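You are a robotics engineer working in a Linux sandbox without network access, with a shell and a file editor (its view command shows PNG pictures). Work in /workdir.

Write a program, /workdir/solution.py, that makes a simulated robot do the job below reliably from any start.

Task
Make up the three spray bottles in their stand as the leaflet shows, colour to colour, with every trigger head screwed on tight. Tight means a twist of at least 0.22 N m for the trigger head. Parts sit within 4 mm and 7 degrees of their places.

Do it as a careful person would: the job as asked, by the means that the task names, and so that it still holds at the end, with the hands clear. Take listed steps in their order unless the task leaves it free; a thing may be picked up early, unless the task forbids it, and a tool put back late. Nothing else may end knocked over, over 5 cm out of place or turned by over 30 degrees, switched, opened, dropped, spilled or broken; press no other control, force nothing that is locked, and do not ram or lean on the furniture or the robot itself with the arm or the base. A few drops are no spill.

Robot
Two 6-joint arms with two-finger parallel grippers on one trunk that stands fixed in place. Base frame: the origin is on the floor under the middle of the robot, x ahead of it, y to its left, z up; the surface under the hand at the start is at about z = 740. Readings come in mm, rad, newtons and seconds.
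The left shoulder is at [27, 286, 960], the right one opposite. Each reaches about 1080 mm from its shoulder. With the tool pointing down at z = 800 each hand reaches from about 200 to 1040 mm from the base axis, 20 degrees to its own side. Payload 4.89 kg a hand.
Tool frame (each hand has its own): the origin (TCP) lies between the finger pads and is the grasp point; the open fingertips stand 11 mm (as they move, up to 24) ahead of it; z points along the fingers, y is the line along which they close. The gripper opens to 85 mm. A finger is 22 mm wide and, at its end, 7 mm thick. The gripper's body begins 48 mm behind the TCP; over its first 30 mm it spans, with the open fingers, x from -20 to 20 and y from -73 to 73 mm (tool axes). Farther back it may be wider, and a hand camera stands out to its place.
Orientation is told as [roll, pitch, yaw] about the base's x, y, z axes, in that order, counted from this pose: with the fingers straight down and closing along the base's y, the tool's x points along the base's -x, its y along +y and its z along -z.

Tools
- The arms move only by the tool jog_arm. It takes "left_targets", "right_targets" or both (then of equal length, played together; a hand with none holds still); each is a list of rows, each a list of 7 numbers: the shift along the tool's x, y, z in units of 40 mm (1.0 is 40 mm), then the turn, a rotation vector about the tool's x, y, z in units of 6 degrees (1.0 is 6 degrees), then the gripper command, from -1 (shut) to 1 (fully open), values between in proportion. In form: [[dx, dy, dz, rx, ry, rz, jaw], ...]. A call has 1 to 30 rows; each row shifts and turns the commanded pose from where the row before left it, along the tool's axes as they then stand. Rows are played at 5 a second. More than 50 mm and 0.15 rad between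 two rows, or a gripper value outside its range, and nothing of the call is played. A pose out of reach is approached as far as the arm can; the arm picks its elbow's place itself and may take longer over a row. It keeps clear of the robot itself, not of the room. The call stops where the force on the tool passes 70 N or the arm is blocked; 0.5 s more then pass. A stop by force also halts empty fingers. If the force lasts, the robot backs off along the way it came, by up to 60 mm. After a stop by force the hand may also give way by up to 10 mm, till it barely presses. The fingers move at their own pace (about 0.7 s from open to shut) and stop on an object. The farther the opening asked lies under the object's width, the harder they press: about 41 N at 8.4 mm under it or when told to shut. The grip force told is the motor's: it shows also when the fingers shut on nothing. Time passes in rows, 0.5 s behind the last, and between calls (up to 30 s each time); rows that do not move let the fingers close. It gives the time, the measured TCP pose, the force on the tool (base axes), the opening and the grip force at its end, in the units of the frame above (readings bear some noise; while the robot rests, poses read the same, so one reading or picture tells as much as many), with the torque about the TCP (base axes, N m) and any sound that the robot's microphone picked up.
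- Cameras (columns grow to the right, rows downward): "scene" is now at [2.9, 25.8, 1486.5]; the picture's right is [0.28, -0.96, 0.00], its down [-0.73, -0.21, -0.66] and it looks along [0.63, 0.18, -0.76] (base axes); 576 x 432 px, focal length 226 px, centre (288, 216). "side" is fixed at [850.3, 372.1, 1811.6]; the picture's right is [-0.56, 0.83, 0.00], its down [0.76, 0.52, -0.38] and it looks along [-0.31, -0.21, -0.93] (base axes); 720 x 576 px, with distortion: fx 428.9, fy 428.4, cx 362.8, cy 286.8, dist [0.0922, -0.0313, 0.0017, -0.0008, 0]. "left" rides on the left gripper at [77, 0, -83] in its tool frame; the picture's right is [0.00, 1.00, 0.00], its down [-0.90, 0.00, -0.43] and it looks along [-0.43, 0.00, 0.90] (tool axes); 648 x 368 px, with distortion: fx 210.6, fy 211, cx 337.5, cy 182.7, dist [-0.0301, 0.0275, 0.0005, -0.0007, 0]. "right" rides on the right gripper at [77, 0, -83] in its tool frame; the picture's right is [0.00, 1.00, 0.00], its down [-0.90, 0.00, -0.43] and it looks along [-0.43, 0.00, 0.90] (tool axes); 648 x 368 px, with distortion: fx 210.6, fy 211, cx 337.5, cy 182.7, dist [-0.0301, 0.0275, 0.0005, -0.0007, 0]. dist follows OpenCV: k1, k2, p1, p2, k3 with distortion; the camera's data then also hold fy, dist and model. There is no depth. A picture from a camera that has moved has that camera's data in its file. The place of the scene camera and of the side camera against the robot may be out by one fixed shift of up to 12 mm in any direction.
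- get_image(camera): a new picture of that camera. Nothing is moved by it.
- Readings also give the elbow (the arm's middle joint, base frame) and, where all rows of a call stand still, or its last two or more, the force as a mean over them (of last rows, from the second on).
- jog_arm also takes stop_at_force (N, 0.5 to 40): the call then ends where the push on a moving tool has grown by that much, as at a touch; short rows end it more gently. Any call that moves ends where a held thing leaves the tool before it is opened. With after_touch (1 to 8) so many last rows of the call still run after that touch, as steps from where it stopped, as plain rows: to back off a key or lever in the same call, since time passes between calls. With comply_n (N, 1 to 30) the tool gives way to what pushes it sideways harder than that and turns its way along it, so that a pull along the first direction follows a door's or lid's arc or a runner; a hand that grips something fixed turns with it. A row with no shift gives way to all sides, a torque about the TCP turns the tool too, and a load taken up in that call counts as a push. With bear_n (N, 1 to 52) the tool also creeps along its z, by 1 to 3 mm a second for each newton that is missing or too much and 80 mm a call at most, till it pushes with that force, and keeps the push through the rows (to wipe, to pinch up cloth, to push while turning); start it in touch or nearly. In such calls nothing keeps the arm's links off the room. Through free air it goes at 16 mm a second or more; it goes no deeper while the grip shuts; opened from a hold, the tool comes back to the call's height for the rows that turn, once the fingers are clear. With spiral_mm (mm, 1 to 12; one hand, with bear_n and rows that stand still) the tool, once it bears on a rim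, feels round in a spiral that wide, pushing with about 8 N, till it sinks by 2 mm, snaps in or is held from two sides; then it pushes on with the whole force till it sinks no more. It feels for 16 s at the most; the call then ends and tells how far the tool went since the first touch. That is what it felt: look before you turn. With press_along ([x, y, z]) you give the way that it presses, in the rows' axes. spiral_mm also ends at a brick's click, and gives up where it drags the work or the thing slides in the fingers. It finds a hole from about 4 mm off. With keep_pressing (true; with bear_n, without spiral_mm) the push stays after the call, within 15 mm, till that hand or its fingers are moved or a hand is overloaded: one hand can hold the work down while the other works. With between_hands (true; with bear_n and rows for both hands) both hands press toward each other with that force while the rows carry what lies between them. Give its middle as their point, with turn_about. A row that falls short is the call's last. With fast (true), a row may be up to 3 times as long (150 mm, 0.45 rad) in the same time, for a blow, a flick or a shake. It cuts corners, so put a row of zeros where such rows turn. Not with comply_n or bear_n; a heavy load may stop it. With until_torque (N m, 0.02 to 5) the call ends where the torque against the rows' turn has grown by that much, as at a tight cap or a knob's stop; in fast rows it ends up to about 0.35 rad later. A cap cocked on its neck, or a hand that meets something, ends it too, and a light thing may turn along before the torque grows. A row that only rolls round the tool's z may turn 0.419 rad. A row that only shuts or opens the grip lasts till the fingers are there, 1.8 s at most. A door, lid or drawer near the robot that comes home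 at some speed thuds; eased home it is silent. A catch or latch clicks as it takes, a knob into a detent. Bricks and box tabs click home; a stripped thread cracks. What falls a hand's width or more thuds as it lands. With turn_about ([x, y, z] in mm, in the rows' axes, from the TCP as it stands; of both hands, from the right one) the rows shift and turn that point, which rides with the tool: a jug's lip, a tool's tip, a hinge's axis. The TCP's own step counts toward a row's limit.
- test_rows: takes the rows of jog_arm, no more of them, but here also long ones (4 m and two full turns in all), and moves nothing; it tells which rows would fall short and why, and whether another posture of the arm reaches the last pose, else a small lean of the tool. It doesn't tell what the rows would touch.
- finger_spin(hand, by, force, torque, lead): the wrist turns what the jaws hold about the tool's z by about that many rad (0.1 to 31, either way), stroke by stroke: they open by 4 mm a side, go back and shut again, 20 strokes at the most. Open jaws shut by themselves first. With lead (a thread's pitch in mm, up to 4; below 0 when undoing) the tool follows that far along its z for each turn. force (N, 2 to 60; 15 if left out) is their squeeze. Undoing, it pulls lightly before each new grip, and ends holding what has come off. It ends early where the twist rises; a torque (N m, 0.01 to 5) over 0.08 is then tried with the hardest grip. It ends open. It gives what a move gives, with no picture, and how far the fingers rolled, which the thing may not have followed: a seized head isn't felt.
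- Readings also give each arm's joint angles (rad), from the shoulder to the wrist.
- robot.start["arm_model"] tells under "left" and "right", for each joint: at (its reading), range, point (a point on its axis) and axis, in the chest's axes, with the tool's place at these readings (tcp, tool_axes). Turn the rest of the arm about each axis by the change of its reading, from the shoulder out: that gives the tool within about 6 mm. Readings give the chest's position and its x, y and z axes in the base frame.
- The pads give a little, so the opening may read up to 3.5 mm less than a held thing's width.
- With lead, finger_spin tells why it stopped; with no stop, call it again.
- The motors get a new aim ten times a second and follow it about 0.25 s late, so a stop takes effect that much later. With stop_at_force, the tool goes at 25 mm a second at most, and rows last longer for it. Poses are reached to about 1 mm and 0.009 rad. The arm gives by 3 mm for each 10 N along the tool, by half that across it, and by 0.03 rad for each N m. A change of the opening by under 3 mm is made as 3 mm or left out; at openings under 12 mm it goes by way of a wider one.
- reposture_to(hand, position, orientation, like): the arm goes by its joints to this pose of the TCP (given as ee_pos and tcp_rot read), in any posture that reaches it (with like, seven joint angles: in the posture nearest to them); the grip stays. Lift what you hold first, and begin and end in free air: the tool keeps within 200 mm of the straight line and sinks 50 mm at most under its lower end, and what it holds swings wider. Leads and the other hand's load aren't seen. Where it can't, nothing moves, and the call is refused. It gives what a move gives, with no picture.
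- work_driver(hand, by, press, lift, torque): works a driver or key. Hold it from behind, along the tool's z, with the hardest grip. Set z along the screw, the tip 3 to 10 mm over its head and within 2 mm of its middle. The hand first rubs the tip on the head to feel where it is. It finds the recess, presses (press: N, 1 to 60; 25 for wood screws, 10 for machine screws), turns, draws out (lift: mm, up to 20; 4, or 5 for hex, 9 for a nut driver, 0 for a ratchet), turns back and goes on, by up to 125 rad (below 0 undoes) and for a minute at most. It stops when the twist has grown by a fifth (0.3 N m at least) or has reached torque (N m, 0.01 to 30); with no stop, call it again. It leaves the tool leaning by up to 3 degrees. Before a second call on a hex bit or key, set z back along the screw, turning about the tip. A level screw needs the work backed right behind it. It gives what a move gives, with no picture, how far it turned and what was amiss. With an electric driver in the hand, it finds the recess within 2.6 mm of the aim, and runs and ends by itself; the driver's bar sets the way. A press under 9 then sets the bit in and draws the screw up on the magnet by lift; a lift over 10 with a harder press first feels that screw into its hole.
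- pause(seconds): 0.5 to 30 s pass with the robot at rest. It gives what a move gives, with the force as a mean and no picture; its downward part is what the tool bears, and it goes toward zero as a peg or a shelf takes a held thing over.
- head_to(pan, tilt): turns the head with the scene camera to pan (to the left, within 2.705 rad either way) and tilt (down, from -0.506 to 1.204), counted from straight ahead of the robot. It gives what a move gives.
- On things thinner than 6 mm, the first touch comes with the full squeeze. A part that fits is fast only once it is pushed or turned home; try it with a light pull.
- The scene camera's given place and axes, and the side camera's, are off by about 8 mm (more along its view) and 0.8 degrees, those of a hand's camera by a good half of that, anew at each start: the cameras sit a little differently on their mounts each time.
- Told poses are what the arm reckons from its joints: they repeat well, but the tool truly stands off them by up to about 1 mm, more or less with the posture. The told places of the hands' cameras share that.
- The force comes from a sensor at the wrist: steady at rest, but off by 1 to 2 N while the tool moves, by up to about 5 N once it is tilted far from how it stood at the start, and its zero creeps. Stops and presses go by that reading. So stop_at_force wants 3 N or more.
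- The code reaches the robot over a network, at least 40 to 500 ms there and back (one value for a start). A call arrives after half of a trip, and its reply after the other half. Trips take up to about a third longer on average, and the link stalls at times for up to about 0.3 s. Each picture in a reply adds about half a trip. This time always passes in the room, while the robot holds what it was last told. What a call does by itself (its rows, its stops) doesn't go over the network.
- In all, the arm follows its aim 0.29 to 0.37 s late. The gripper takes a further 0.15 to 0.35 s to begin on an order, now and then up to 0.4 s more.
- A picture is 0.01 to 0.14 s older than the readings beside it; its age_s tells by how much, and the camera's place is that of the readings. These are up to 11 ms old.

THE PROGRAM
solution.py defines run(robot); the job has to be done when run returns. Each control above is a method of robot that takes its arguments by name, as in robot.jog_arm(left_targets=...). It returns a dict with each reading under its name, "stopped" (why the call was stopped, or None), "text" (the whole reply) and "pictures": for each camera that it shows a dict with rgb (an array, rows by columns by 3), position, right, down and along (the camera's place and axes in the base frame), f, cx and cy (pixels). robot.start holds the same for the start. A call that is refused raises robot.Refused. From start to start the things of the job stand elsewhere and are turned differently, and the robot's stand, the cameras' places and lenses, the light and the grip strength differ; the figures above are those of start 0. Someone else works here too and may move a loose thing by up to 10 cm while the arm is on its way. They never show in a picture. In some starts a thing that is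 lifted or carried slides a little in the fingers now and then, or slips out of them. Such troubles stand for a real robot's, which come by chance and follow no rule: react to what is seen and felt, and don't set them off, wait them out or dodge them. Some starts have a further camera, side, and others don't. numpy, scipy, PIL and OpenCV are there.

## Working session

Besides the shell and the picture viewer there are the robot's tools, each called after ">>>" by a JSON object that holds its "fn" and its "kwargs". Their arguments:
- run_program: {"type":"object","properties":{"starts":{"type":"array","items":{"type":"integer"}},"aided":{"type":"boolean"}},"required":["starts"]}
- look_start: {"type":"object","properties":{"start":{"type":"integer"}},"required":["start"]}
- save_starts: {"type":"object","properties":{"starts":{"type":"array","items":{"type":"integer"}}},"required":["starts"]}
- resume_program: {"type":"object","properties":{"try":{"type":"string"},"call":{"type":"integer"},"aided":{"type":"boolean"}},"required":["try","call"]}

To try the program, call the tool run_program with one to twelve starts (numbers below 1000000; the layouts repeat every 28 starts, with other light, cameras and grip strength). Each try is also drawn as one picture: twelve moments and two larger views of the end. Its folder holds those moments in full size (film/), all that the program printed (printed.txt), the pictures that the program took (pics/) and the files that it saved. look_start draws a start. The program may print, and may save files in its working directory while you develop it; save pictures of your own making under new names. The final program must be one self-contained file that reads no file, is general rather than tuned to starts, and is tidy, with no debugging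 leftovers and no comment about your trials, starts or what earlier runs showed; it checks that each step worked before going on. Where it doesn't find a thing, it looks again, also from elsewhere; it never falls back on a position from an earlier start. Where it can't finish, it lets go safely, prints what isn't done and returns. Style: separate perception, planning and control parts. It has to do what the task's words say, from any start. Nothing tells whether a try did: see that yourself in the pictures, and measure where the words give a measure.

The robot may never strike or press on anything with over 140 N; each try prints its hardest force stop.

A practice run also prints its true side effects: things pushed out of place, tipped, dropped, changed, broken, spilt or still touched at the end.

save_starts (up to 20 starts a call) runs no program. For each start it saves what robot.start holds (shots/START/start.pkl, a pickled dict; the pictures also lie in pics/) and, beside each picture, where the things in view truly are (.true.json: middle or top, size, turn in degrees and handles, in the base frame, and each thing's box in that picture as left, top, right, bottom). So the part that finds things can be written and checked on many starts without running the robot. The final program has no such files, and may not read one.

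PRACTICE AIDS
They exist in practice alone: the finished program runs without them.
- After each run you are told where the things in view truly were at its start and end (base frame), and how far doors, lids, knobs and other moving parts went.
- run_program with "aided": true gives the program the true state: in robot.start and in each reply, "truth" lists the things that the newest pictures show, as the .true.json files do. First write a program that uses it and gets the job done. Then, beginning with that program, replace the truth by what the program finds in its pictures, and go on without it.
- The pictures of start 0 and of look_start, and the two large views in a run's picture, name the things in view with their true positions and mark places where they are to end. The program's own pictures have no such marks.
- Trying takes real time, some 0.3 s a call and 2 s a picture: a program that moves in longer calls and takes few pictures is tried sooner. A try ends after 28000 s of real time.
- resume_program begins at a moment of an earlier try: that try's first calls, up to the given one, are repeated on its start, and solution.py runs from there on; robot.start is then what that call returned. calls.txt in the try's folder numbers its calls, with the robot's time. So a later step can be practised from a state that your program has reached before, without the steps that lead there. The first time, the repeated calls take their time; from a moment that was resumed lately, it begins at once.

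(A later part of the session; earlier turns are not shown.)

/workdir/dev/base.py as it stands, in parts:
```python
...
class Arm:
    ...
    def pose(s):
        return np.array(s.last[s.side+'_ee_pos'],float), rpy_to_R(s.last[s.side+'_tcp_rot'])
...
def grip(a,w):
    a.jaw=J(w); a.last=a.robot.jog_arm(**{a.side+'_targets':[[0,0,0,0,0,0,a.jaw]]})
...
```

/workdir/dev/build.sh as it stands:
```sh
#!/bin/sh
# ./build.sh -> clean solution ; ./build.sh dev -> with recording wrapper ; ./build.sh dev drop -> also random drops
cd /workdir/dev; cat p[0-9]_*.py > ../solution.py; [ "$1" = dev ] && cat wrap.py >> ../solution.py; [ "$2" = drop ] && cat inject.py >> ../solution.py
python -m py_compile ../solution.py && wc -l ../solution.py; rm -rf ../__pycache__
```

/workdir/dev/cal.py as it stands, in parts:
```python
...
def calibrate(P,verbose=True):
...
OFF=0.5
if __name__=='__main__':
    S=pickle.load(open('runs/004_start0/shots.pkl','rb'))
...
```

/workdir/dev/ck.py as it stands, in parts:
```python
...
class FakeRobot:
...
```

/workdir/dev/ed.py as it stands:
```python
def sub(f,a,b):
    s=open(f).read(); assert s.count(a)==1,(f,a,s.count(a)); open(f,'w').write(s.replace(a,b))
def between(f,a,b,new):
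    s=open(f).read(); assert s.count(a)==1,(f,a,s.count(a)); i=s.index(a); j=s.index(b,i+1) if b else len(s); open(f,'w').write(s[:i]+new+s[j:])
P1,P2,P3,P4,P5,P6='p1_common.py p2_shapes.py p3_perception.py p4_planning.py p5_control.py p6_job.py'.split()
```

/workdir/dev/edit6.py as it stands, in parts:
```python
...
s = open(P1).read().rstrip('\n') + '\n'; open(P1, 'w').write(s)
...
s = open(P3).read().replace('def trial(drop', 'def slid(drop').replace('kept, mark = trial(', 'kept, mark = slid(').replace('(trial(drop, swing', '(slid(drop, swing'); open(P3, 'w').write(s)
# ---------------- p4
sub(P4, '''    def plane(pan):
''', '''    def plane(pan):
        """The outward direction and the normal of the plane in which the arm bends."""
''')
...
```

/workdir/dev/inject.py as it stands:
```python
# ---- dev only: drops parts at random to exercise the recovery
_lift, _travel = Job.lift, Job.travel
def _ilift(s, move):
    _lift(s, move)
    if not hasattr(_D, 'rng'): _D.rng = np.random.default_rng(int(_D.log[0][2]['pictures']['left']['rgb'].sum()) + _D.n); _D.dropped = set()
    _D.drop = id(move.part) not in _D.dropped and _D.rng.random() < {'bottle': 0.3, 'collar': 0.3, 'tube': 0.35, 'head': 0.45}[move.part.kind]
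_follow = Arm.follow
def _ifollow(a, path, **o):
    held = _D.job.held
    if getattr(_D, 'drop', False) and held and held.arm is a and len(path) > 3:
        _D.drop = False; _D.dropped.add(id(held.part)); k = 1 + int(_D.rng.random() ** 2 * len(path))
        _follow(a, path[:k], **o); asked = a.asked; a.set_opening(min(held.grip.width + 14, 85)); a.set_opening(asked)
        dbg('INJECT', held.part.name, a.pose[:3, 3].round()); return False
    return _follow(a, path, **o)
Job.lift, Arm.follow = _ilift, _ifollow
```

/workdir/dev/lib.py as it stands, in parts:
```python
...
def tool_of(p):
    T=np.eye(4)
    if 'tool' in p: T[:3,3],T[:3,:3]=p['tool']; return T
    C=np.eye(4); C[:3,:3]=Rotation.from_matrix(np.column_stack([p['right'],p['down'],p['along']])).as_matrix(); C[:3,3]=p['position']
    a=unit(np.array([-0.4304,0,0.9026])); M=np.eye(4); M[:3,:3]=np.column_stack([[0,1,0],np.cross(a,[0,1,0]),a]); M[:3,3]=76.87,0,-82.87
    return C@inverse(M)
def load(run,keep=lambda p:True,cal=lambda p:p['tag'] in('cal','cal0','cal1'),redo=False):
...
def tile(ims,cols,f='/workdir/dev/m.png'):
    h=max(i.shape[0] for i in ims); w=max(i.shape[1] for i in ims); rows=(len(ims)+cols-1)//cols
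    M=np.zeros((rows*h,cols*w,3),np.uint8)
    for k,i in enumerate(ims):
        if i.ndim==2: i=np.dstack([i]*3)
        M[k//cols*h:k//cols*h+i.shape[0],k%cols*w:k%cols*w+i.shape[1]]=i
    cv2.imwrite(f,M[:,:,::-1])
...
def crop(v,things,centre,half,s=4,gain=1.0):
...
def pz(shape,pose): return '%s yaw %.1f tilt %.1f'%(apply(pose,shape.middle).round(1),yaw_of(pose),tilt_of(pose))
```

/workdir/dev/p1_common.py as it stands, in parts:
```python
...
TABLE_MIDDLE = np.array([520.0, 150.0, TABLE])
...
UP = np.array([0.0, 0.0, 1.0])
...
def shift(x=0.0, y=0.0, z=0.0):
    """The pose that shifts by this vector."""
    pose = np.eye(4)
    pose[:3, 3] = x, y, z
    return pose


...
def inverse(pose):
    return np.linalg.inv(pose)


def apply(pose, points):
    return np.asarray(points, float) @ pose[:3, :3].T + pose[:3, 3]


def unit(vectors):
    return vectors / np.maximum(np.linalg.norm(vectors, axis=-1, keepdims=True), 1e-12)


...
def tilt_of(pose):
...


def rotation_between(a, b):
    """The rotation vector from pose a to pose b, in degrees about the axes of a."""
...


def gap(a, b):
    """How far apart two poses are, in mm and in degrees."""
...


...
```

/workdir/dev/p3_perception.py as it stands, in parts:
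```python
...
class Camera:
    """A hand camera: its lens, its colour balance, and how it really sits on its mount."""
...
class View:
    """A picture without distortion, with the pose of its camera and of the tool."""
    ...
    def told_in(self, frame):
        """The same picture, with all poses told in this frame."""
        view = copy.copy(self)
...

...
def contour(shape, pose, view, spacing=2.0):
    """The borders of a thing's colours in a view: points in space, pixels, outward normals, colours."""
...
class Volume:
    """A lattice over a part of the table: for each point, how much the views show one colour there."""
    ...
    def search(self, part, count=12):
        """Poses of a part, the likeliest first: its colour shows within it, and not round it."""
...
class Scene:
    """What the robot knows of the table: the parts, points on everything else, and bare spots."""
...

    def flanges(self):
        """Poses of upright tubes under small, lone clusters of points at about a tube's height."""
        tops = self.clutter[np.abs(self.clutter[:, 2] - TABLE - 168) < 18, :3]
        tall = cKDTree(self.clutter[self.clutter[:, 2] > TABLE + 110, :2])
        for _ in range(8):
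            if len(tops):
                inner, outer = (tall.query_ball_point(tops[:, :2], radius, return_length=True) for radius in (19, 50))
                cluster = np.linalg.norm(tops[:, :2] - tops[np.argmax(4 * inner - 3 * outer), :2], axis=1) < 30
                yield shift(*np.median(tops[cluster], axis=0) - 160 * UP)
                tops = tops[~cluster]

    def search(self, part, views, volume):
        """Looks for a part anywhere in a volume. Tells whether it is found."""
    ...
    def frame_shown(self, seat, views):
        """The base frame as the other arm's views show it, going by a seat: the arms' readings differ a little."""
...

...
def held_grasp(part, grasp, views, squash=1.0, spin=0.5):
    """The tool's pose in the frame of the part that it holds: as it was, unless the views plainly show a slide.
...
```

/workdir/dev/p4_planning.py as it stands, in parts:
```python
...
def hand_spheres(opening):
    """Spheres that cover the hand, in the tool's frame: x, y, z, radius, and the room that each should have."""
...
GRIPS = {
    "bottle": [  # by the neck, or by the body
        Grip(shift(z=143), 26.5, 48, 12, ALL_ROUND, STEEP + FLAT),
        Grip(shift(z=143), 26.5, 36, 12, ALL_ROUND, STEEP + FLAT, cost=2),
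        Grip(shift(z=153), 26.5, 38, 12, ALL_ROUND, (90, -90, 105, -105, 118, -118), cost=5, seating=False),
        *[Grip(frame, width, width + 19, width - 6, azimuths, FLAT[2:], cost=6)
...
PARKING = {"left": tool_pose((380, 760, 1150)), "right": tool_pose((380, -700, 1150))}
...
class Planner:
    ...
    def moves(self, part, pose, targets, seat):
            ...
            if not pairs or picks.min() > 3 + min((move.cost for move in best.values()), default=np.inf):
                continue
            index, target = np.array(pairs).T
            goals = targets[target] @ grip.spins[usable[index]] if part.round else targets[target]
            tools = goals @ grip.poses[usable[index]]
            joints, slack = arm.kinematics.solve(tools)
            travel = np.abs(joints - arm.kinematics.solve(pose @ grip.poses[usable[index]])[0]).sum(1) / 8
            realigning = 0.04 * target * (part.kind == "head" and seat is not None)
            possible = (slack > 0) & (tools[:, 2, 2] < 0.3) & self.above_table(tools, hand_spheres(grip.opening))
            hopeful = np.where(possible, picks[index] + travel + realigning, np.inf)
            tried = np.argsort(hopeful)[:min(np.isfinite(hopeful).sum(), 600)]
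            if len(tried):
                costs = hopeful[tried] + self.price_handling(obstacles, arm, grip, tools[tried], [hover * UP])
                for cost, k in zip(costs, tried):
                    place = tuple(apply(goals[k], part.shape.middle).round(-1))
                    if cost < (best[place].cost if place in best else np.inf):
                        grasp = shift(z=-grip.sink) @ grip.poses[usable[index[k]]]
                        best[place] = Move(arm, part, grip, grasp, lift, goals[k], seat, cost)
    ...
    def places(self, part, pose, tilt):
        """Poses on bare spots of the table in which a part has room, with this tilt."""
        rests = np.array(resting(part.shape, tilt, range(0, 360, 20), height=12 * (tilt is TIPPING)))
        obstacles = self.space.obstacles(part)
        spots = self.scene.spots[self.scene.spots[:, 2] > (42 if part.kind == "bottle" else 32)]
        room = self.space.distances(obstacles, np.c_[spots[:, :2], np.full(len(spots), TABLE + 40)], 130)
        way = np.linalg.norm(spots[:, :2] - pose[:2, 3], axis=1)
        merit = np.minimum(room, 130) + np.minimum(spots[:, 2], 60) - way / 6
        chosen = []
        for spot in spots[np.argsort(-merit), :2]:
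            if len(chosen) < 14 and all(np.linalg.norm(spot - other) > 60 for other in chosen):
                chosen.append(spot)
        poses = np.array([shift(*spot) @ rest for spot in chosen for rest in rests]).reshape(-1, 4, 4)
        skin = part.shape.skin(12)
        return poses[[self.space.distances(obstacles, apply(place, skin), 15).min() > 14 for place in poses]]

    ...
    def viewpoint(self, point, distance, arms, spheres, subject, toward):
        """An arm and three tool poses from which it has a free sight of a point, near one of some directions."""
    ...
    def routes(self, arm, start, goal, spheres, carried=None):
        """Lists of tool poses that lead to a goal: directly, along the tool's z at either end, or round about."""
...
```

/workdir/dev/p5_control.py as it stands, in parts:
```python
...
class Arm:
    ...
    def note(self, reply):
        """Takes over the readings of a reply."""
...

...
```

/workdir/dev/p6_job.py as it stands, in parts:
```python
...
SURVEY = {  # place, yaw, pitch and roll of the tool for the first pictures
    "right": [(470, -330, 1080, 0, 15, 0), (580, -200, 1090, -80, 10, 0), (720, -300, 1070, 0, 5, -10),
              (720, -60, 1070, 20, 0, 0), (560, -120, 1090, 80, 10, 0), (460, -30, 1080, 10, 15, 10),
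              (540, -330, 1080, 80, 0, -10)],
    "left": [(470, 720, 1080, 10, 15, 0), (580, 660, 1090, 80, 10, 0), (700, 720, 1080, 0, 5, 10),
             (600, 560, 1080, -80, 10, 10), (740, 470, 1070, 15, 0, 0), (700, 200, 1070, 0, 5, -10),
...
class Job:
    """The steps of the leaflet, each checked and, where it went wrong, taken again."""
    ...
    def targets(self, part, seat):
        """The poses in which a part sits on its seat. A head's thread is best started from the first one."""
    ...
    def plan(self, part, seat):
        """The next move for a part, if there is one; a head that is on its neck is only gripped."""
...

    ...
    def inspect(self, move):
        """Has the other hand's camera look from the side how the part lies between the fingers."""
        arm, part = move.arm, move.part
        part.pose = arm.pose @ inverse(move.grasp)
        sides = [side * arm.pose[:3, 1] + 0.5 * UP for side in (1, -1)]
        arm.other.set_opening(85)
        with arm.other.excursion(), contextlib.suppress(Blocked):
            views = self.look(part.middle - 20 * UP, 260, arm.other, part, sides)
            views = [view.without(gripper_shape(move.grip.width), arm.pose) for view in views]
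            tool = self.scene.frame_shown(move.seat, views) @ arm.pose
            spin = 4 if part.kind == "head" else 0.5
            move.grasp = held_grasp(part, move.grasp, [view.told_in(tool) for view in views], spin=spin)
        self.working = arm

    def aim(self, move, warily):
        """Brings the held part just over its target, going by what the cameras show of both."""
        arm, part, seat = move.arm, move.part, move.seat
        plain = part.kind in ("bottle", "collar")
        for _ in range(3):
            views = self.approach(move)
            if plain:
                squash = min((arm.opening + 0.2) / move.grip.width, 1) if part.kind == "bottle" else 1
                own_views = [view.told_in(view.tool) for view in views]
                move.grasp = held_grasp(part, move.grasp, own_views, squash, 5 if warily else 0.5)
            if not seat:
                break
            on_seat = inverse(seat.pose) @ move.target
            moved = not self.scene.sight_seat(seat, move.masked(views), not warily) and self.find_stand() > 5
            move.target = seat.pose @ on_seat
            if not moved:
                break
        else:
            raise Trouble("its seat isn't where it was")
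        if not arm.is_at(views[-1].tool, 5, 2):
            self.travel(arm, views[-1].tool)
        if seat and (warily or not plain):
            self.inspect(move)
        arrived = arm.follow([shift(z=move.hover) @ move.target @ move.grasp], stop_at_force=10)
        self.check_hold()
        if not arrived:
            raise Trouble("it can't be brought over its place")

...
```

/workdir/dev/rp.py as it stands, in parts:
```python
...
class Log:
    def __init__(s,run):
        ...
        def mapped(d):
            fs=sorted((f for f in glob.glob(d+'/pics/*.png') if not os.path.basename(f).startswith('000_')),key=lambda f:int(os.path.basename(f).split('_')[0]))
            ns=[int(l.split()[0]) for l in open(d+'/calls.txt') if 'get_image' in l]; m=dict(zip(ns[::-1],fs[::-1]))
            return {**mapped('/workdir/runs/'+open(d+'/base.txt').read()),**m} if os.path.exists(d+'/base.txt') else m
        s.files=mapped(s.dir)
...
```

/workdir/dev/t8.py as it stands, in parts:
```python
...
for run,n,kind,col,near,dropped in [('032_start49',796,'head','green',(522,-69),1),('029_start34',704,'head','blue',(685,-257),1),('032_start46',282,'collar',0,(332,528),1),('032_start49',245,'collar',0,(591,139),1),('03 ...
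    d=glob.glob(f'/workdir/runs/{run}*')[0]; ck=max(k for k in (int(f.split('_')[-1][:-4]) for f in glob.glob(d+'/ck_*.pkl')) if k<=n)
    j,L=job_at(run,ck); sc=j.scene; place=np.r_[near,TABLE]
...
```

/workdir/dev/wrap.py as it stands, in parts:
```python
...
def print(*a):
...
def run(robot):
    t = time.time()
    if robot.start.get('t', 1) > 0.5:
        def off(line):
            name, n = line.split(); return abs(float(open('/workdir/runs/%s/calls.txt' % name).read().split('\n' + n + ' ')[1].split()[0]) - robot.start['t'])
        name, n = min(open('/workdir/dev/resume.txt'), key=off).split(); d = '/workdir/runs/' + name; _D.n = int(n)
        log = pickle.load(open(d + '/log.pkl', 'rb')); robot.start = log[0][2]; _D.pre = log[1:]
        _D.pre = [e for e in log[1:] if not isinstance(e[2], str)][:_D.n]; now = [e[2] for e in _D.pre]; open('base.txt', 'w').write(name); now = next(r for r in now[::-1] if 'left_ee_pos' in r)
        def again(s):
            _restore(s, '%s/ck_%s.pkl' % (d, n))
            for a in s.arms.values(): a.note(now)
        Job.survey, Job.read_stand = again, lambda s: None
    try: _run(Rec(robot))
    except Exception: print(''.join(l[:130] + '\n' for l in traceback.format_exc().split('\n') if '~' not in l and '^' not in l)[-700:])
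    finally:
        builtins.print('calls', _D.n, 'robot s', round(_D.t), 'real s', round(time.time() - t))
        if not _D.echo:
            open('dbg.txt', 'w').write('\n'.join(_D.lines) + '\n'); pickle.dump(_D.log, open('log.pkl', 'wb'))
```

View /workdir/dev/blue305.png

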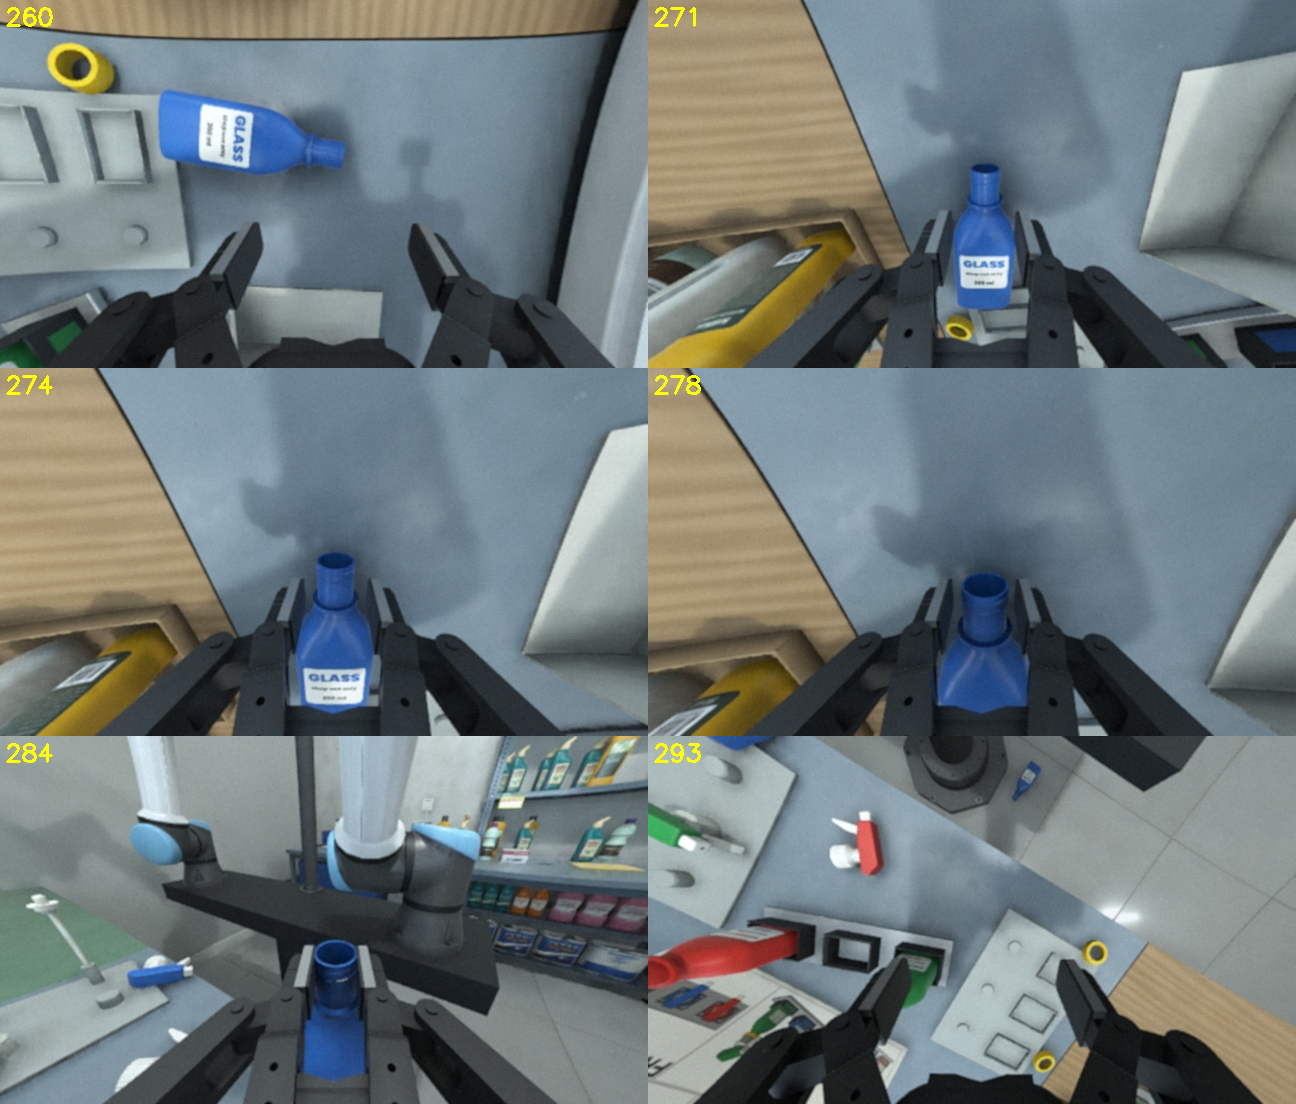

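```bash
cd /workdir/dev; mkdir -p bak/v048; cp p[0-9]_*.py ../solution.py bak/v048/
cat p[0-9]_*.py > ../solution.py; cat >> ../solution.py <<'E'


def run(robot):
    def tell(tag, r):
        print(tag, r.get("left_ee_pos"), r.get("left_tcp_rot"), r.get("left_opening"), r.get("left_ft_force"), r.get("stopped"), r.get("heard"))
        for cam in ("left", "scene"):
            t = robot.get_image(camera=cam).get("truth") or []
            print("  ", cam, [(x["centre"], x["yaw"], x["tilt"]) for x in t if x["name"].startswith("glass refill")])
    tell("resumed", robot.start)
    jaw = 38 / 42.5 - 1
    tell("opened", robot.jog_arm(left_targets=[[0, 0, 0, 0, 0, 0, jaw]]))
    tell("withdrawn", robot.jog_arm(left_targets=[[0, 0, -1, 0, 0, 0, jaw]] * 2))
    tell("waited", robot.pause(seconds=3))
E
```

```text
(no output)
```

>>> {"fn": "resume_program", "kwargs": {"try": "048_start305", "call": 250, "aided": true}}

```text
start 305: the program ran to its end; ended at 446 s after 11 calls; force stops 0; side effects: spray bottle1 on the floor; picture: runs/049_start305/film.png
truly, at the start (base frame, mm): bottle stand middle [631.0, 265.0, 763.0], turned 109.0 degrees; washroom refill bottle middle [624.0, 519.0, 834.0], turned -74.0 degrees; warning collar middle [426.0, 634.0, 751.0], turned 147.0 degrees; dip tube middle [466.0, -98.0, 835.0], turned -94.0 degrees; glass refill bottle middle [834.0, 612.0, 762.0], turned -100.0 degrees; warning collar middle [662.0, 680.0, 750.0], turned 31.0 degrees; dip tube middle [561.0, -105.0, 835.0], turned -94.0 degrees; counter refill bottle middle [466.0, 302.0, 826.0], turned 32.0 degrees; warning collar middle [522.0, 707.0, 745.0], turned -72.0 degrees; dip tube middle [656.0, -112.0, 835.0], turned -94.0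 degrees; trigger head middle [471.0, 193.0, 757.0], turned 126.0 degrees; trigger head middle [393.0, -17.0, 758.0], turned 176.0 degrees; trigger head middle [569.0, 1.0, 782.0], turned 176.0 degrees; spray leaflet middle [865.0, 220.0, 873.0], turned -92.0 degrees; cistern block box middle [710.0, -235.0, 781.0], turned -86.0 degrees; trigger board middle [565.0, -46.0, 764.0], turned -94.0 degrees
truly, at the end (base frame, mm): bottle stand middle [631.0, 265.0, 763.0], turned 109.0 degrees; washroom refill bottle middle [669.0, 156.0, 839.0], turned -71.0 degrees; warning collar middle [426.0, 634.0, 751.0], turned 147.0 degrees; dip tube middle [466.0, -98.0, 835.0], turned -94.0 degrees; glass refill bottle middle [-488.0, 397.0, 22.0], turned -82.0 degrees; warning collar middle [662.0, 680.0, 750.0], turned 31.0 degrees; dip tube middle [561.0, -105.0, 835.0], turned -94.0 degrees; counter refill bottle middle [593.0, 374.0, 839.0], turned 110.0 degrees; warning collar middle [522.0, 707.0, 745.0], turned -72.0 degrees; dip tube middle [656.0, -112.0, 835.0], turned -94.0 degrees; trigger head middle [471.0, 193.0, 757.0], turned 126.0 degrees; trigger head middle [393.0, -17.0, 758.0], turned 176.0 degrees; trigger head middle [569.0, 1.0, 782.0], turned 176.0 degrees; bottle board middle [585.0, 560.0, 748.0], turned -90.0 degrees; spray leaflet middle [865.0, 220.0, 873.0], turned -92.0 degrees
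truly, parts that move: yellow display tray left front ear turns from 90 (shut) to 0 (open) degrees: 0 at the start, 0 to 0 on the way, 0 at the end; yellow display tray front wall turns from 90 (shut) to 0 (open) degrees: 0 at the start, 0 to 0 on the way, 0 at the end; yellow display tray left inner wall turns from 90 (shut) to 0 (open) degrees: 0 at the start, 0 to 0 on the way, 0 at the end
resumed [436.6, 412.9, 906.7] [-0.018, 1.306, 0.517] 24.8 [-2.5, -0.8, 1.4] stopped in row 18 (left hand): the force on the tool changed by as much as was asked; the commanded pose now lies on the row's line, as far along as the tool got None
   left [([440.0, 415.0, 828.0], 121.0, 16)]
   scene [([441.0, 415.0, 828.0], 121.0, 16)]
opened [436.6, 413.0, 906.7] [-0.018, 1.304, 0.517] 37.5 [-2.3, 0.0, 0.5] None None
   left [([-36.0, 388.0, 190.0], -175.0, 39)]
   scene [([-399.0, 409.0, 96.0], -66.0, 16)]
withdrawn [503.0, 451.9, 927.1] [-0.017, 1.302, 0.517] 37.5 [-2.5, -0.8, 0.6] None None
   left [([-488.0, 397.0, 22.0], -82.0, 90)]
   scene [([-488.0, 397.0, 22.0], -82.0, 90)]
waited [503.0, 452.1, 927.1] [-0.017, 1.304, 0.516] 37.5 [-2.9, -0.5, 0.5] None None
   left [([-488.0, 397.0, 22.0], -82.0, 90)]
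   scene [([-488.0, 397.0, 22.0], -82.0, 90)]
```

```bash
cd /workdir/dev; ./build.sh; cat > cl.py <<'E'
"""views of a clean (unlogged) run"""
from rp import *
class Clean:
    def __init__(s,run):
        s.dir=glob.glob(f'/workdir/runs/{run}')[0]
        fs=sorted((f for f in glob.glob(s.dir+'/pics/*.png') if not os.path.basename(f).startswith('000_')),key=lambda f:int(os.path.basename(f).split('_')[0]))
        s.files={int(os.path.basename(f).split('_')[0]):f for f in fs}
        s.cams={}
        for k in ('left','right'):
            N=[n for n,f in s.files.items() if k in f][:3*len(SURVEY[k])]
            s.cams[k]=Camera(s.pic(N[0])); s.cams[k].calibrate([s.view(n) for i,n in enumerate(N) if i%3<2])
    def pic(s,n):
        p=json.load(open(s.files[n][:-4]+'.json')); p['rgb']=cv2.imread(s.files[n])[:,:,::-1].copy(); return p
    def view(s,n,opening=85):
        p=s.pic(n); return View(s.cams['left' if 'left' in s.files[n] else 'right'],p,tool_of(p),opening)
E
OMP_NUM_THREADS=1 python - <<'E'
from cl import *
import lib
C=Clean('048_start305'); v=C.view(284,25); part=Scene().bottles['blue']
print('tool',v.tool[:3,3],180-tilt_of(v.tool))
V=[C.view(n) for n in (260,262,264)]
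sc=Scene(); p=sc.bottles['blue']; print(sc.search(p,V,Volume(V,np.array([650,430]),np.array([1000,800]))),pz(p.shape,p.pose))
g=inverse(p.pose)@C.view(278,38).tool; print('grasp lean',180-tilt_of(g),g[:3,3])
G=GRIPS['bottle'][2]; k=np.argmin([gap(g,q)[1] for q in G.poses]); g=G.poses[k]; print(g[:3,3],G.leans[k])
own=[v.told_in(v.tool)]
f0=lib.fit; M=[]
def f(*a,**k):
    r=f0(*a,**k); M.append(r); return r
lib.fit=f
r=held_grasp(p,g,own,min((24.8+.2)/26.5,1),0.5); print('change',(inverse(r)@g)[:3,3],rotation_between(r,g))
for q,m in M: print('%.2f'%m, round(180-tilt_of(q),1), q[:3,3], len(contour(p.shape,q,own[0])[0]))
best=max(M,key=lambda x:x[1])[0]
tile([crop(own[0],[(p.shape,q)],(0,0,5),75,4,1.3) for q in (M[0][0],best)],2)
w=C.view(293)
for px in [(1096-648+45,952-736-10),(900-648,790-736)]:
    u=cv2.undistortPoints(np.array([[px]],float),w.camera.lens,np.array(C.pic(293)['dist']))[0,0]; d=w.pose[:3,:3]@[*u,1]; print('edge',w.eye+d*(740-w.eye[2])/d[2])
E
```

```text
2114 ../solution.py
tool [435.42 413.72 959.21] 89.70733749699389
True [834.1 612.4 762.3] yaw 82.0 tilt 90.1
grasp lean 90.5723984583948 [  0.1   16.58 163.11]
[  0.    15.02 164.  ] 90.0
change [-2.73  0.02  0.58] [-0.11 15.42 -0.11]
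0.00 90.0 [-164.     -0.     15.02] 20
0.00 118.0 [-144.34   -0.    -61.86] 16
0.00 111.0 [-152.76   -0.    -43.69] 20
0.00 104.0 [-158.89   -0.    -24.62] 18
0.00 97.0 [-162.66   -0.     -4.96] 19
0.00 90.0 [-164.     -0.     15.02] 20
0.00 83.0 [-162.9    -0.     35.02] 20
0.52 74.6 [-156.83    0.39   58.66] 48
0.31 71.4 [-154.28    0.01   67.44] 49
0.28 63.9 [-146.3    -0.01   87.35] 50
0.00 118.0 [-154.94   -0.    -67.49] 21
0.01 111.0 [-163.84   -0.    -47.99] 28
0.07 103.3 [-171.9     0.09  -25.5 ] 31
0.00 97.0 [-174.57   -0.     -6.42] 22
0.04 89.7 [-176.21    0.08   15.98] 21
0.00 83.0 [-174.81   -0.     36.48] 19
0.17 73.5 [-169.11    0.47   65.12] 49
0.00 69.0 [-164.66   -0.     78.16] 50
0.00 62.0 [-155.86   -0.     97.76] 51
edge [366.67 703.91 740.  ]
edge [359.86 210.53 740.  ]
```

View /workdir/dev/m.png

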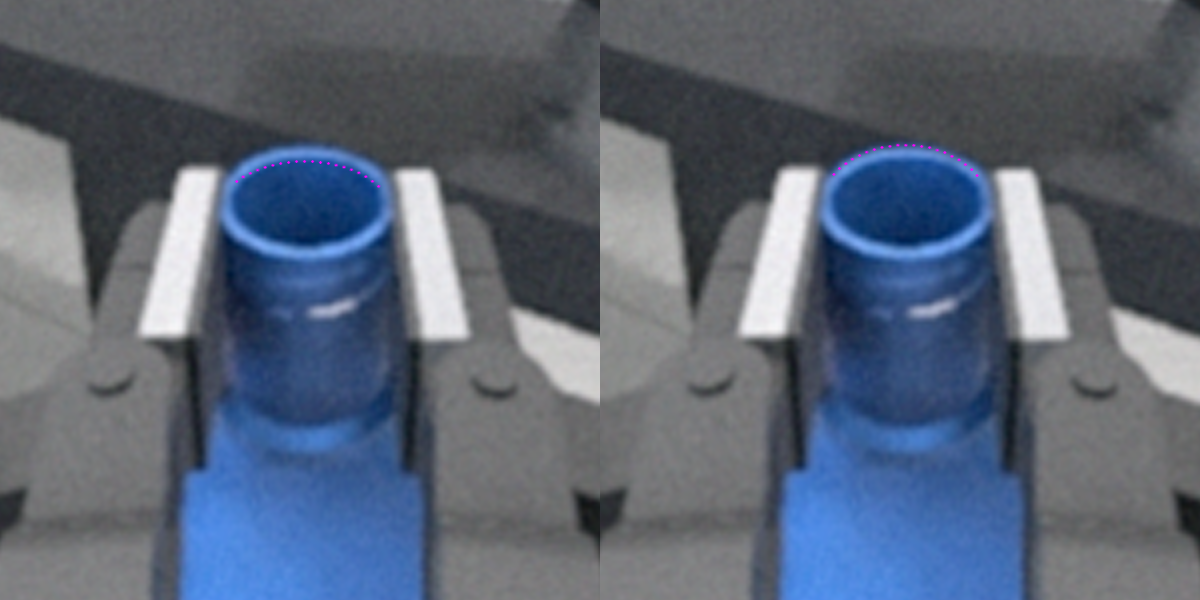

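```bash
cd /workdir; python - <<'E'
import glob,re,collections,numpy as np
S=collections.defaultdict(list)
for f in sorted(glob.glob('runs/0[34]*/dbg.txt')):
    pick=None; frame=False
    for l in open(f):
        m=re.search(r'PICK (.*) (left|right) g(\d) L(\d+).*-> (.*)',l)
        if m: pick=m.groups(); continue
        if ' frame ' in l: frame=True; continue
        m=re.search(r' held ([\d.]+) ([\d.]+) .* d \[(.*?)\] \[(.*?)\] \[.*?\] y(-?\d+) t(\d+) err \[(.*?)\] \(y(-?\d+) t(\d+)\)',l)
        if m and pick and ('bottle' in pick[0] or 'collar' in pick[0]):
            k=(pick[0].split()[-1],'g'+pick[2],int(pick[3]),'table' if '[' in pick[4] else 'seat','other' if frame else 'own')
            rot=np.array(m[4].split(),float)
            S[k].append((float(m[1]),float(m[2]),abs(rot[1]),int(m[6]),int(m[9]),f.split('/')[1],l.split()[0]))
        if ' held ' in l: frame=False
for k in sorted(S):
    a=S[k]; e=[abs(x[3]-x[4]) for x in a]
    print(k,'n',len(a),'kept mark min/med %.2f %.2f'%(min(x[0] for x in a),np.median([x[0] for x in a])),'max tilt err',max(e),'swings',[(round(x[2]),x[3],x[4],x[5]) for x in a if x[2]>3.5 or abs(x[3]-x[4])>3][:6])
E
```

```text
('bottle', 'g0', 0, 'seat', 'other') n 2 kept mark min/med 0.32 0.34 max tilt err 1 swings []
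('bottle', 'g0', 0, 'seat', 'own') n 152 kept mark min/med 0.00 0.61 max tilt err 77 swings [(8, 7, 7, '037_start71'), (0, 0, 60, '037_start71'), (4, 4, 4, '037_start73'), (0, 0, 76, '044_start9'), (0, 0, 77, '044_start9')]
('bottle', 'g0', 30, 'table', 'own') n 4 kept mark min/med 0.36 0.41 max tilt err 1 swings []
('bottle', 'g0', 45, 'table', 'own') n 7 kept mark min/med 0.11 0.40 max tilt err 1 swings [(8, 8, 8, '044_start1063')]
('bottle', 'g0', 60, 'table', 'own') n 3 kept mark min/med 0.24 0.59 max tilt err 2 swings []
('bottle', 'g0', 75, 'table', 'own') n 8 kept mark min/med 0.21 0.41 max tilt err 21 swings [(10, 10, 0, '032_start48'), (21, 21, 0, '036_start58'), (10, 10, 1, '044_start1056')]
('bottle', 'g1', 60, 'table', 'own') n 1 kept mark min/med 0.22 0.22 max tilt err 2 swings []
('bottle', 'g1', 75, 'table', 'own') n 3 kept mark min/med 0.00 0.13 max tilt err 1 swings [(14, 14, 13, '037_start71')]
('bottle', 'g2', 75, 'table', 'own') n 3 kept mark min/med 0.32 0.32 max tilt err 0 swings []
('bottle', 'g2', 118, 'table', 'own') n 1 kept mark min/med 0.00 0.00 max tilt err 1 swings []
('bottle', 'g3', 75, 'table', 'own') n 2 kept mark min/med 0.32 0.44 max tilt err 0 swings []
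('bottle', 'g4', 120, 'table', 'own') n 4 kept mark min/med 0.24 0.36 max tilt err 1 swings [(5, 94, 95, '044_start1019'), (4, 87, 87, '044_start1063')]
('bottle', 'g5', 120, 'table', 'own') n 5 kept mark min/med 0.25 0.57 max tilt err 6 swings [(6, 95, 89, '035_start64'), (4, 101, 100, '036_start58')]
('collar', 'g0', 0, 'seat', 'own') n 122 kept mark min/med 0.03 0.76 max tilt err 3 swings []
('collar', 'g0', 15, 'seat', 'own') n 24 kept mark min/med 0.05 0.70 max tilt err 4 swings [(1, 1, 5, '036_start70'), (4, 4, 4, '044_start1049')]
('collar', 'g0', 30, 'seat', 'own') n 7 kept mark min/med 0.34 0.52 max tilt err 5 swings [(8, 8, 3, '032_start52'), (4, 4, 3, '035_start61'), (5, 5, 0, '046_start74')]
('collar', 'g0', 60, 'seat', 'own') n 11 kept mark min/med 0.12 0.53 max tilt err 3 swings [(4, 4, 3, '035_start61')]
('collar', 'g2', 114, 'table', 'own') n 1 kept mark min/med 0.42 0.42 max tilt err 0 swings []
('collar', 'g2', 135, 'table', 'own') n 3 kept mark min/med 0.36 0.56 max tilt err 2 swings []
```

```bash
cd /workdir/dev; cat > spots.py <<'E'
from ck import *
import re
runs={}
for d in sorted(glob.glob('/workdir/runs/0[34]*')):
    if os.path.exists(d+'/base.txt') or not glob.glob(d+'/ck_*.pkl') or not os.path.exists(d+'/log.pkl'): continue
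    runs[int(d.split('start')[1])%28]=d
def job0(d):
    log=pickle.load(open(d+'/log.pkl','rb')); calls=[e for e in log[1:] if not isinstance(e[2],str)]
    n=min(int(re.search(r'ck_(\d+)',f)[1]) for f in glob.glob(d+'/ck_*.pkl'))
    j=Job(FakeRobot(log[0][2])); sc=j.scene
    parts,c,sc.spots,cams,j.planner.shunned,j.pockets,*_,w=pickle.load(open(f'{d}/ck_{n}.pkl','rb')); sc.clutter=c.astype(float)
    for p,q in zip(sc.parts,parts): vars(p).update(q); p.seat=None
    now=next(e[2] for e in calls[n-1::-1] if 'left_ee_pos' in e[2])
    for a in j.arms.values(): a.note(now)
    T=[t for e in calls[:n] for t in e[2].get('truth') or [] if t['name']=='bottle board']
    return j,round((T[0]['centre'][0]-435)/50)*50+212
if __name__=='__main__':
  for k in sorted(runs)[int(sys.argv[1])::2]:
    j,edge=job0(runs[k]); sc=j.scene; s=sc.spots[sc.spots[:,2]>32]
    out=[]
    for c,p in sc.bottles.items():
        if p.pose is not None and tilt_of(p.pose)<30: p.pose=j.targets(p,sc.stand)[0]; p.seat=sc.stand
    for p in [*sc.bottles.values(),*sc.heads.values()]:
        if p.seat or p.pose is None: continue
        seat=sc.stand if p.kind=='bottle' else sc.bottles[p.colour]
        if p.kind=='head':
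            for q in sc.tubes+sc.collars: q.pose=None
        for _ in range(3):
            m=j.plan(p,seat)
            if m is None: out.append(p.name+' NONE'); break
            if m.seat: break
            out.append('%s %s g%d L%d c%.1f edge%+d'%(p.name,m.arm.side[0],GRIPS[p.kind].index(m.grip),180-tilt_of(m.grasp)+.5,m.cost,apply(m.target,p.shape.middle)[0]-edge)); p.pose=m.target
        p.pose=j.targets(p,seat)[0]; p.seat=seat
    print(k,'spots from %+d'%(s[:,0].min()-edge),'|',' ; '.join(out),flush=True)
E
(OMP_NUM_THREADS=1 timeout 560 python spots.py 0 > s0.txt 2>&1 & OMP_NUM_THREADS=1 timeout 560 python spots.py 1 > s1.txt 2>&1; wait); sort -n s0.txt s1.txt | tee spots_before.txt
```

```text
0 spots from +48 | red head r g5 L90 c9.7 edge+195
1 spots from +56 | 
2 spots from +43 | green bottle l g0 L30 c3.3 edge+337
3 spots from +35 | 
4 spots from +48 | green bottle l g0 L30 c3.3 edge+426
5 spots from +43 | 
6 spots from +56 | 
7 spots from +56 | blue bottle l g0 L75 c4.6 edge+455
8 spots from +35 | blue bottle l g6 L120 c14.2 edge+182 ; blue bottle l g0 L45 c4.1 edge+434
9 spots from +40 | green bottle l g4 L75 c12.8 edge+145
10 spots from +48 | blue bottle l g2 L90 c10.0 edge+69
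11 spots from +56 | green bottle l g3 L75 c14.8 edge+56
12 spots from +43 | blue bottle l g4 L60 c10.2 edge+400
13 spots from +43 | 
14 spots from +48 | 
15 spots from +35 | 
16 spots from +48 | 
17 spots from +48 | blue bottle l g6 L120 c14.2 edge+69 ; blue bottle l g0 L60 c4.2 edge+69 ; red head r g5 L90 c10.5 edge+69
18 spots from +43 | 
19 spots from +40 | 
20 spots from +56 | blue bottle l g0 L75 c4.5 edge+371 ; green bottle l g1 L75 c6.5 edge+476 ; blue head r g5 L90 c8.9 edge+56
21 spots from +35 | 
22 spots from +61 | green bottle r g2 L90 c11.0 edge+61
23 spots from +124 | blue bottle l g2 L105 c13.6 edge+397 ; blue bottle r g0 L45 c3.8 edge+397 ; red head r g5 L90 c10.5 edge+397
24 spots from +43 | green bottle l g0 L60 c4.5 edge+358
27 spots from +43 | blue bottle l g5 L120 c13.5 edge+148 ; blue bottle l g0 L45 c3.6 edge+169 ; green bottle l g0 L30 c3.4 edge+442
```

```bash
cd /workdir/dev; OMP_NUM_THREADS=1 python - <<'E'
from ed import *
sub(P3,'''    def flanges(self):
''','''    def brink(self, x):
        """How near places are to the table's near edge, where the bare spots end: from 0 (well clear) to 1."""
        return np.clip(1 - (x - self.spots[:, 0].min(initial=TABLE_MIDDLE[0])) / 170, 0, 1)

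    def flanges(self):
''')
sub(P4,'''            possible = (slack > 0) & (tools[:, 2, 2] < 0.3)''','''            risk = 0 if seat else 5 * self.scene.brink(goals[:, 0, 3])
            possible = (slack > 0) & (tools[:, 2, 2] < 0.3)''')
sub(P4,"picks[index] + travel + realigning, np.inf)","picks[index] + travel + realigning + risk, np.inf)")
sub(P4,"np.minimum(spots[:, 2], 60) - way / 6\n","np.minimum(spots[:, 2], 60) - way / 6 - 60 * self.scene.brink(spots[:, 0])\n")
sub(P6,'''            tool = self.scene.frame_shown(move.seat, views) @ arm.pose
''','''            tool = self.scene.frame_shown(move.seat, views) @ arm.pose if move.seat else arm.pose
''')
sub(P6,'''        """Brings the held part just over its target, going by what the cameras show of both."""
        arm, part, seat = move.arm, move.part, move.seat
        plain = part.kind in ("bottle", "collar")
''','''        """Brings the held part just over its target, going by what the cameras show of both.

        The hand's own camera plainly shows only a collar, and a bottle that is held from above.
        """
        arm, part, seat = move.arm, move.part, move.seat
        plain = part.kind == "collar" or (part.kind == "bottle" and tilt_of(move.grasp) > 115)
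''')
sub(P6,"        if seat and (warily or not plain):\n","        if (seat and (warily or not plain)) or (part.kind == \"bottle\" and not plain):\n")
sub('spots.py',"; p.pose=m.target\n","""; p.pose=m.target
            if p.kind=='bottle' and tilt_of(m.grasp)<115:
                a=m.arm; keep=a.pose,a.opening,a.asked,a.other.pose; a.pose=shift(z=55)@m.target@m.grasp; a.opening,a.asked=m.grip.width,m.grip.squeeze; a.other.pose=PARKING[a.other.side]
                p.pose=shift(z=55)@m.target; sides=[s*a.pose[:3,1]+.5*UP for s in (1,-1)]
                f=j.planner.viewpoint(p.middle-20*UP,260,[a.other],hand_spheres(85),p,sides)
                if f:
                    e=apply(f[1][0],(77,0,-83))-p.middle; out[-1]+=' [side %.2f up %.2f d%d %s]'%(abs(unit(e)@a.pose[:3,1]),unit(e)[2],np.linalg.norm(e),next(j.planner.routes(a.other,a.other.pose,f[1][0],hand_spheres(85)),None) is not None)
                else: out[-1]+=' [NO VIEW]'
                a.pose,a.opening,a.asked,a.other.pose=keep; p.pose=m.target
""")
E
(OMP_NUM_THREADS=1 timeout 560 python spots.py 0 > s0.txt 2>&1 & OMP_NUM_THREADS=1 timeout 560 python spots.py 1 > s1.txt 2>&1; wait); sort -n s0.txt s1.txt | grep -v "| $"
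```

```text
0 spots from +48 | red head r g5 L90 c10.2 edge+279
2 spots from +43 | green bottle l g0 L30 c3.3 edge+337
4 spots from +48 | green bottle l g0 L30 c3.3 edge+426
7 spots from +56 | blue bottle l g0 L75 c4.6 edge+455 [side 0.83 up 0.55 d248 True]
8 spots from +35 | blue bottle l g6 L120 c16.2 edge+98 [side 0.92 up 0.40 d251 True] ; blue bottle r g0 L75 c5.5 edge+182 [side 0.83 up 0.55 d248 True]
9 spots from +40 | green bottle l g4 L75 c14.0 edge+166 [side 0.69 up 0.72 d245 True]
10 spots from +48 | blue bottle l g2 L90 c13.2 edge+384 [side 0.73 up 0.80 d347 True] ; blue bottle r g0 L45 c3.7 edge+384
11 spots from +56 | green bottle l g5 L120 c15.4 edge+119 [side 0.69 up 0.72 d245 True] ; green bottle r g0 L45 c5.2 edge+161
12 spots from +43 | blue bottle l g4 L60 c10.2 edge+400
17 spots from +48 | blue bottle l g6 L105 c14.1 edge+384 [side 0.79 up 0.55 d248 True] ; blue bottle r g0 L45 c3.9 edge+384 ; red head r g5 L90 c10.8 edge+363
20 spots from +56 | blue bottle l g0 L75 c4.5 edge+371 [side 0.79 up 0.55 d248 True] ; green bottle l g1 L75 c6.5 edge+476 [side 0.85 up 0.33 d252 True] ; blue head l g5 L90 c8.9 edge+434
22 spots from +61 | green bottle r g2 L90 c11.7 edge+334 [side 0.78 up 0.63 d246 True]
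23 spots from +124 | blue bottle l g2 L105 c13.6 edge+397 [side 0.84 up 0.55 d248 True] ; blue bottle r g0 L45 c3.8 edge+397 ; red head r g5 L90 c10.5 edge+397
24 spots from +43 | green bottle l g0 L60 c4.5 edge+358
27 spots from +43 | blue bottle l g5 L105 c13.4 edge+400 [side 0.79 up 0.55 d248 True] ; blue bottle l g0 L30 c3.4 edge+442 ; green bottle l g0 L30 c3.4 edge+442
```

```bash
cd /workdir/dev; OMP_NUM_THREADS=1 python - <<'E'
from ed import *
sub(P6,"        if (seat and (warily or not plain)) or (part.kind == \"bottle\" and not plain):\n","        if (warily or not plain) and (seat or part.kind == \"bottle\"):\n")
E
./build.sh dev
```

```text
2228 ../solution.py
```

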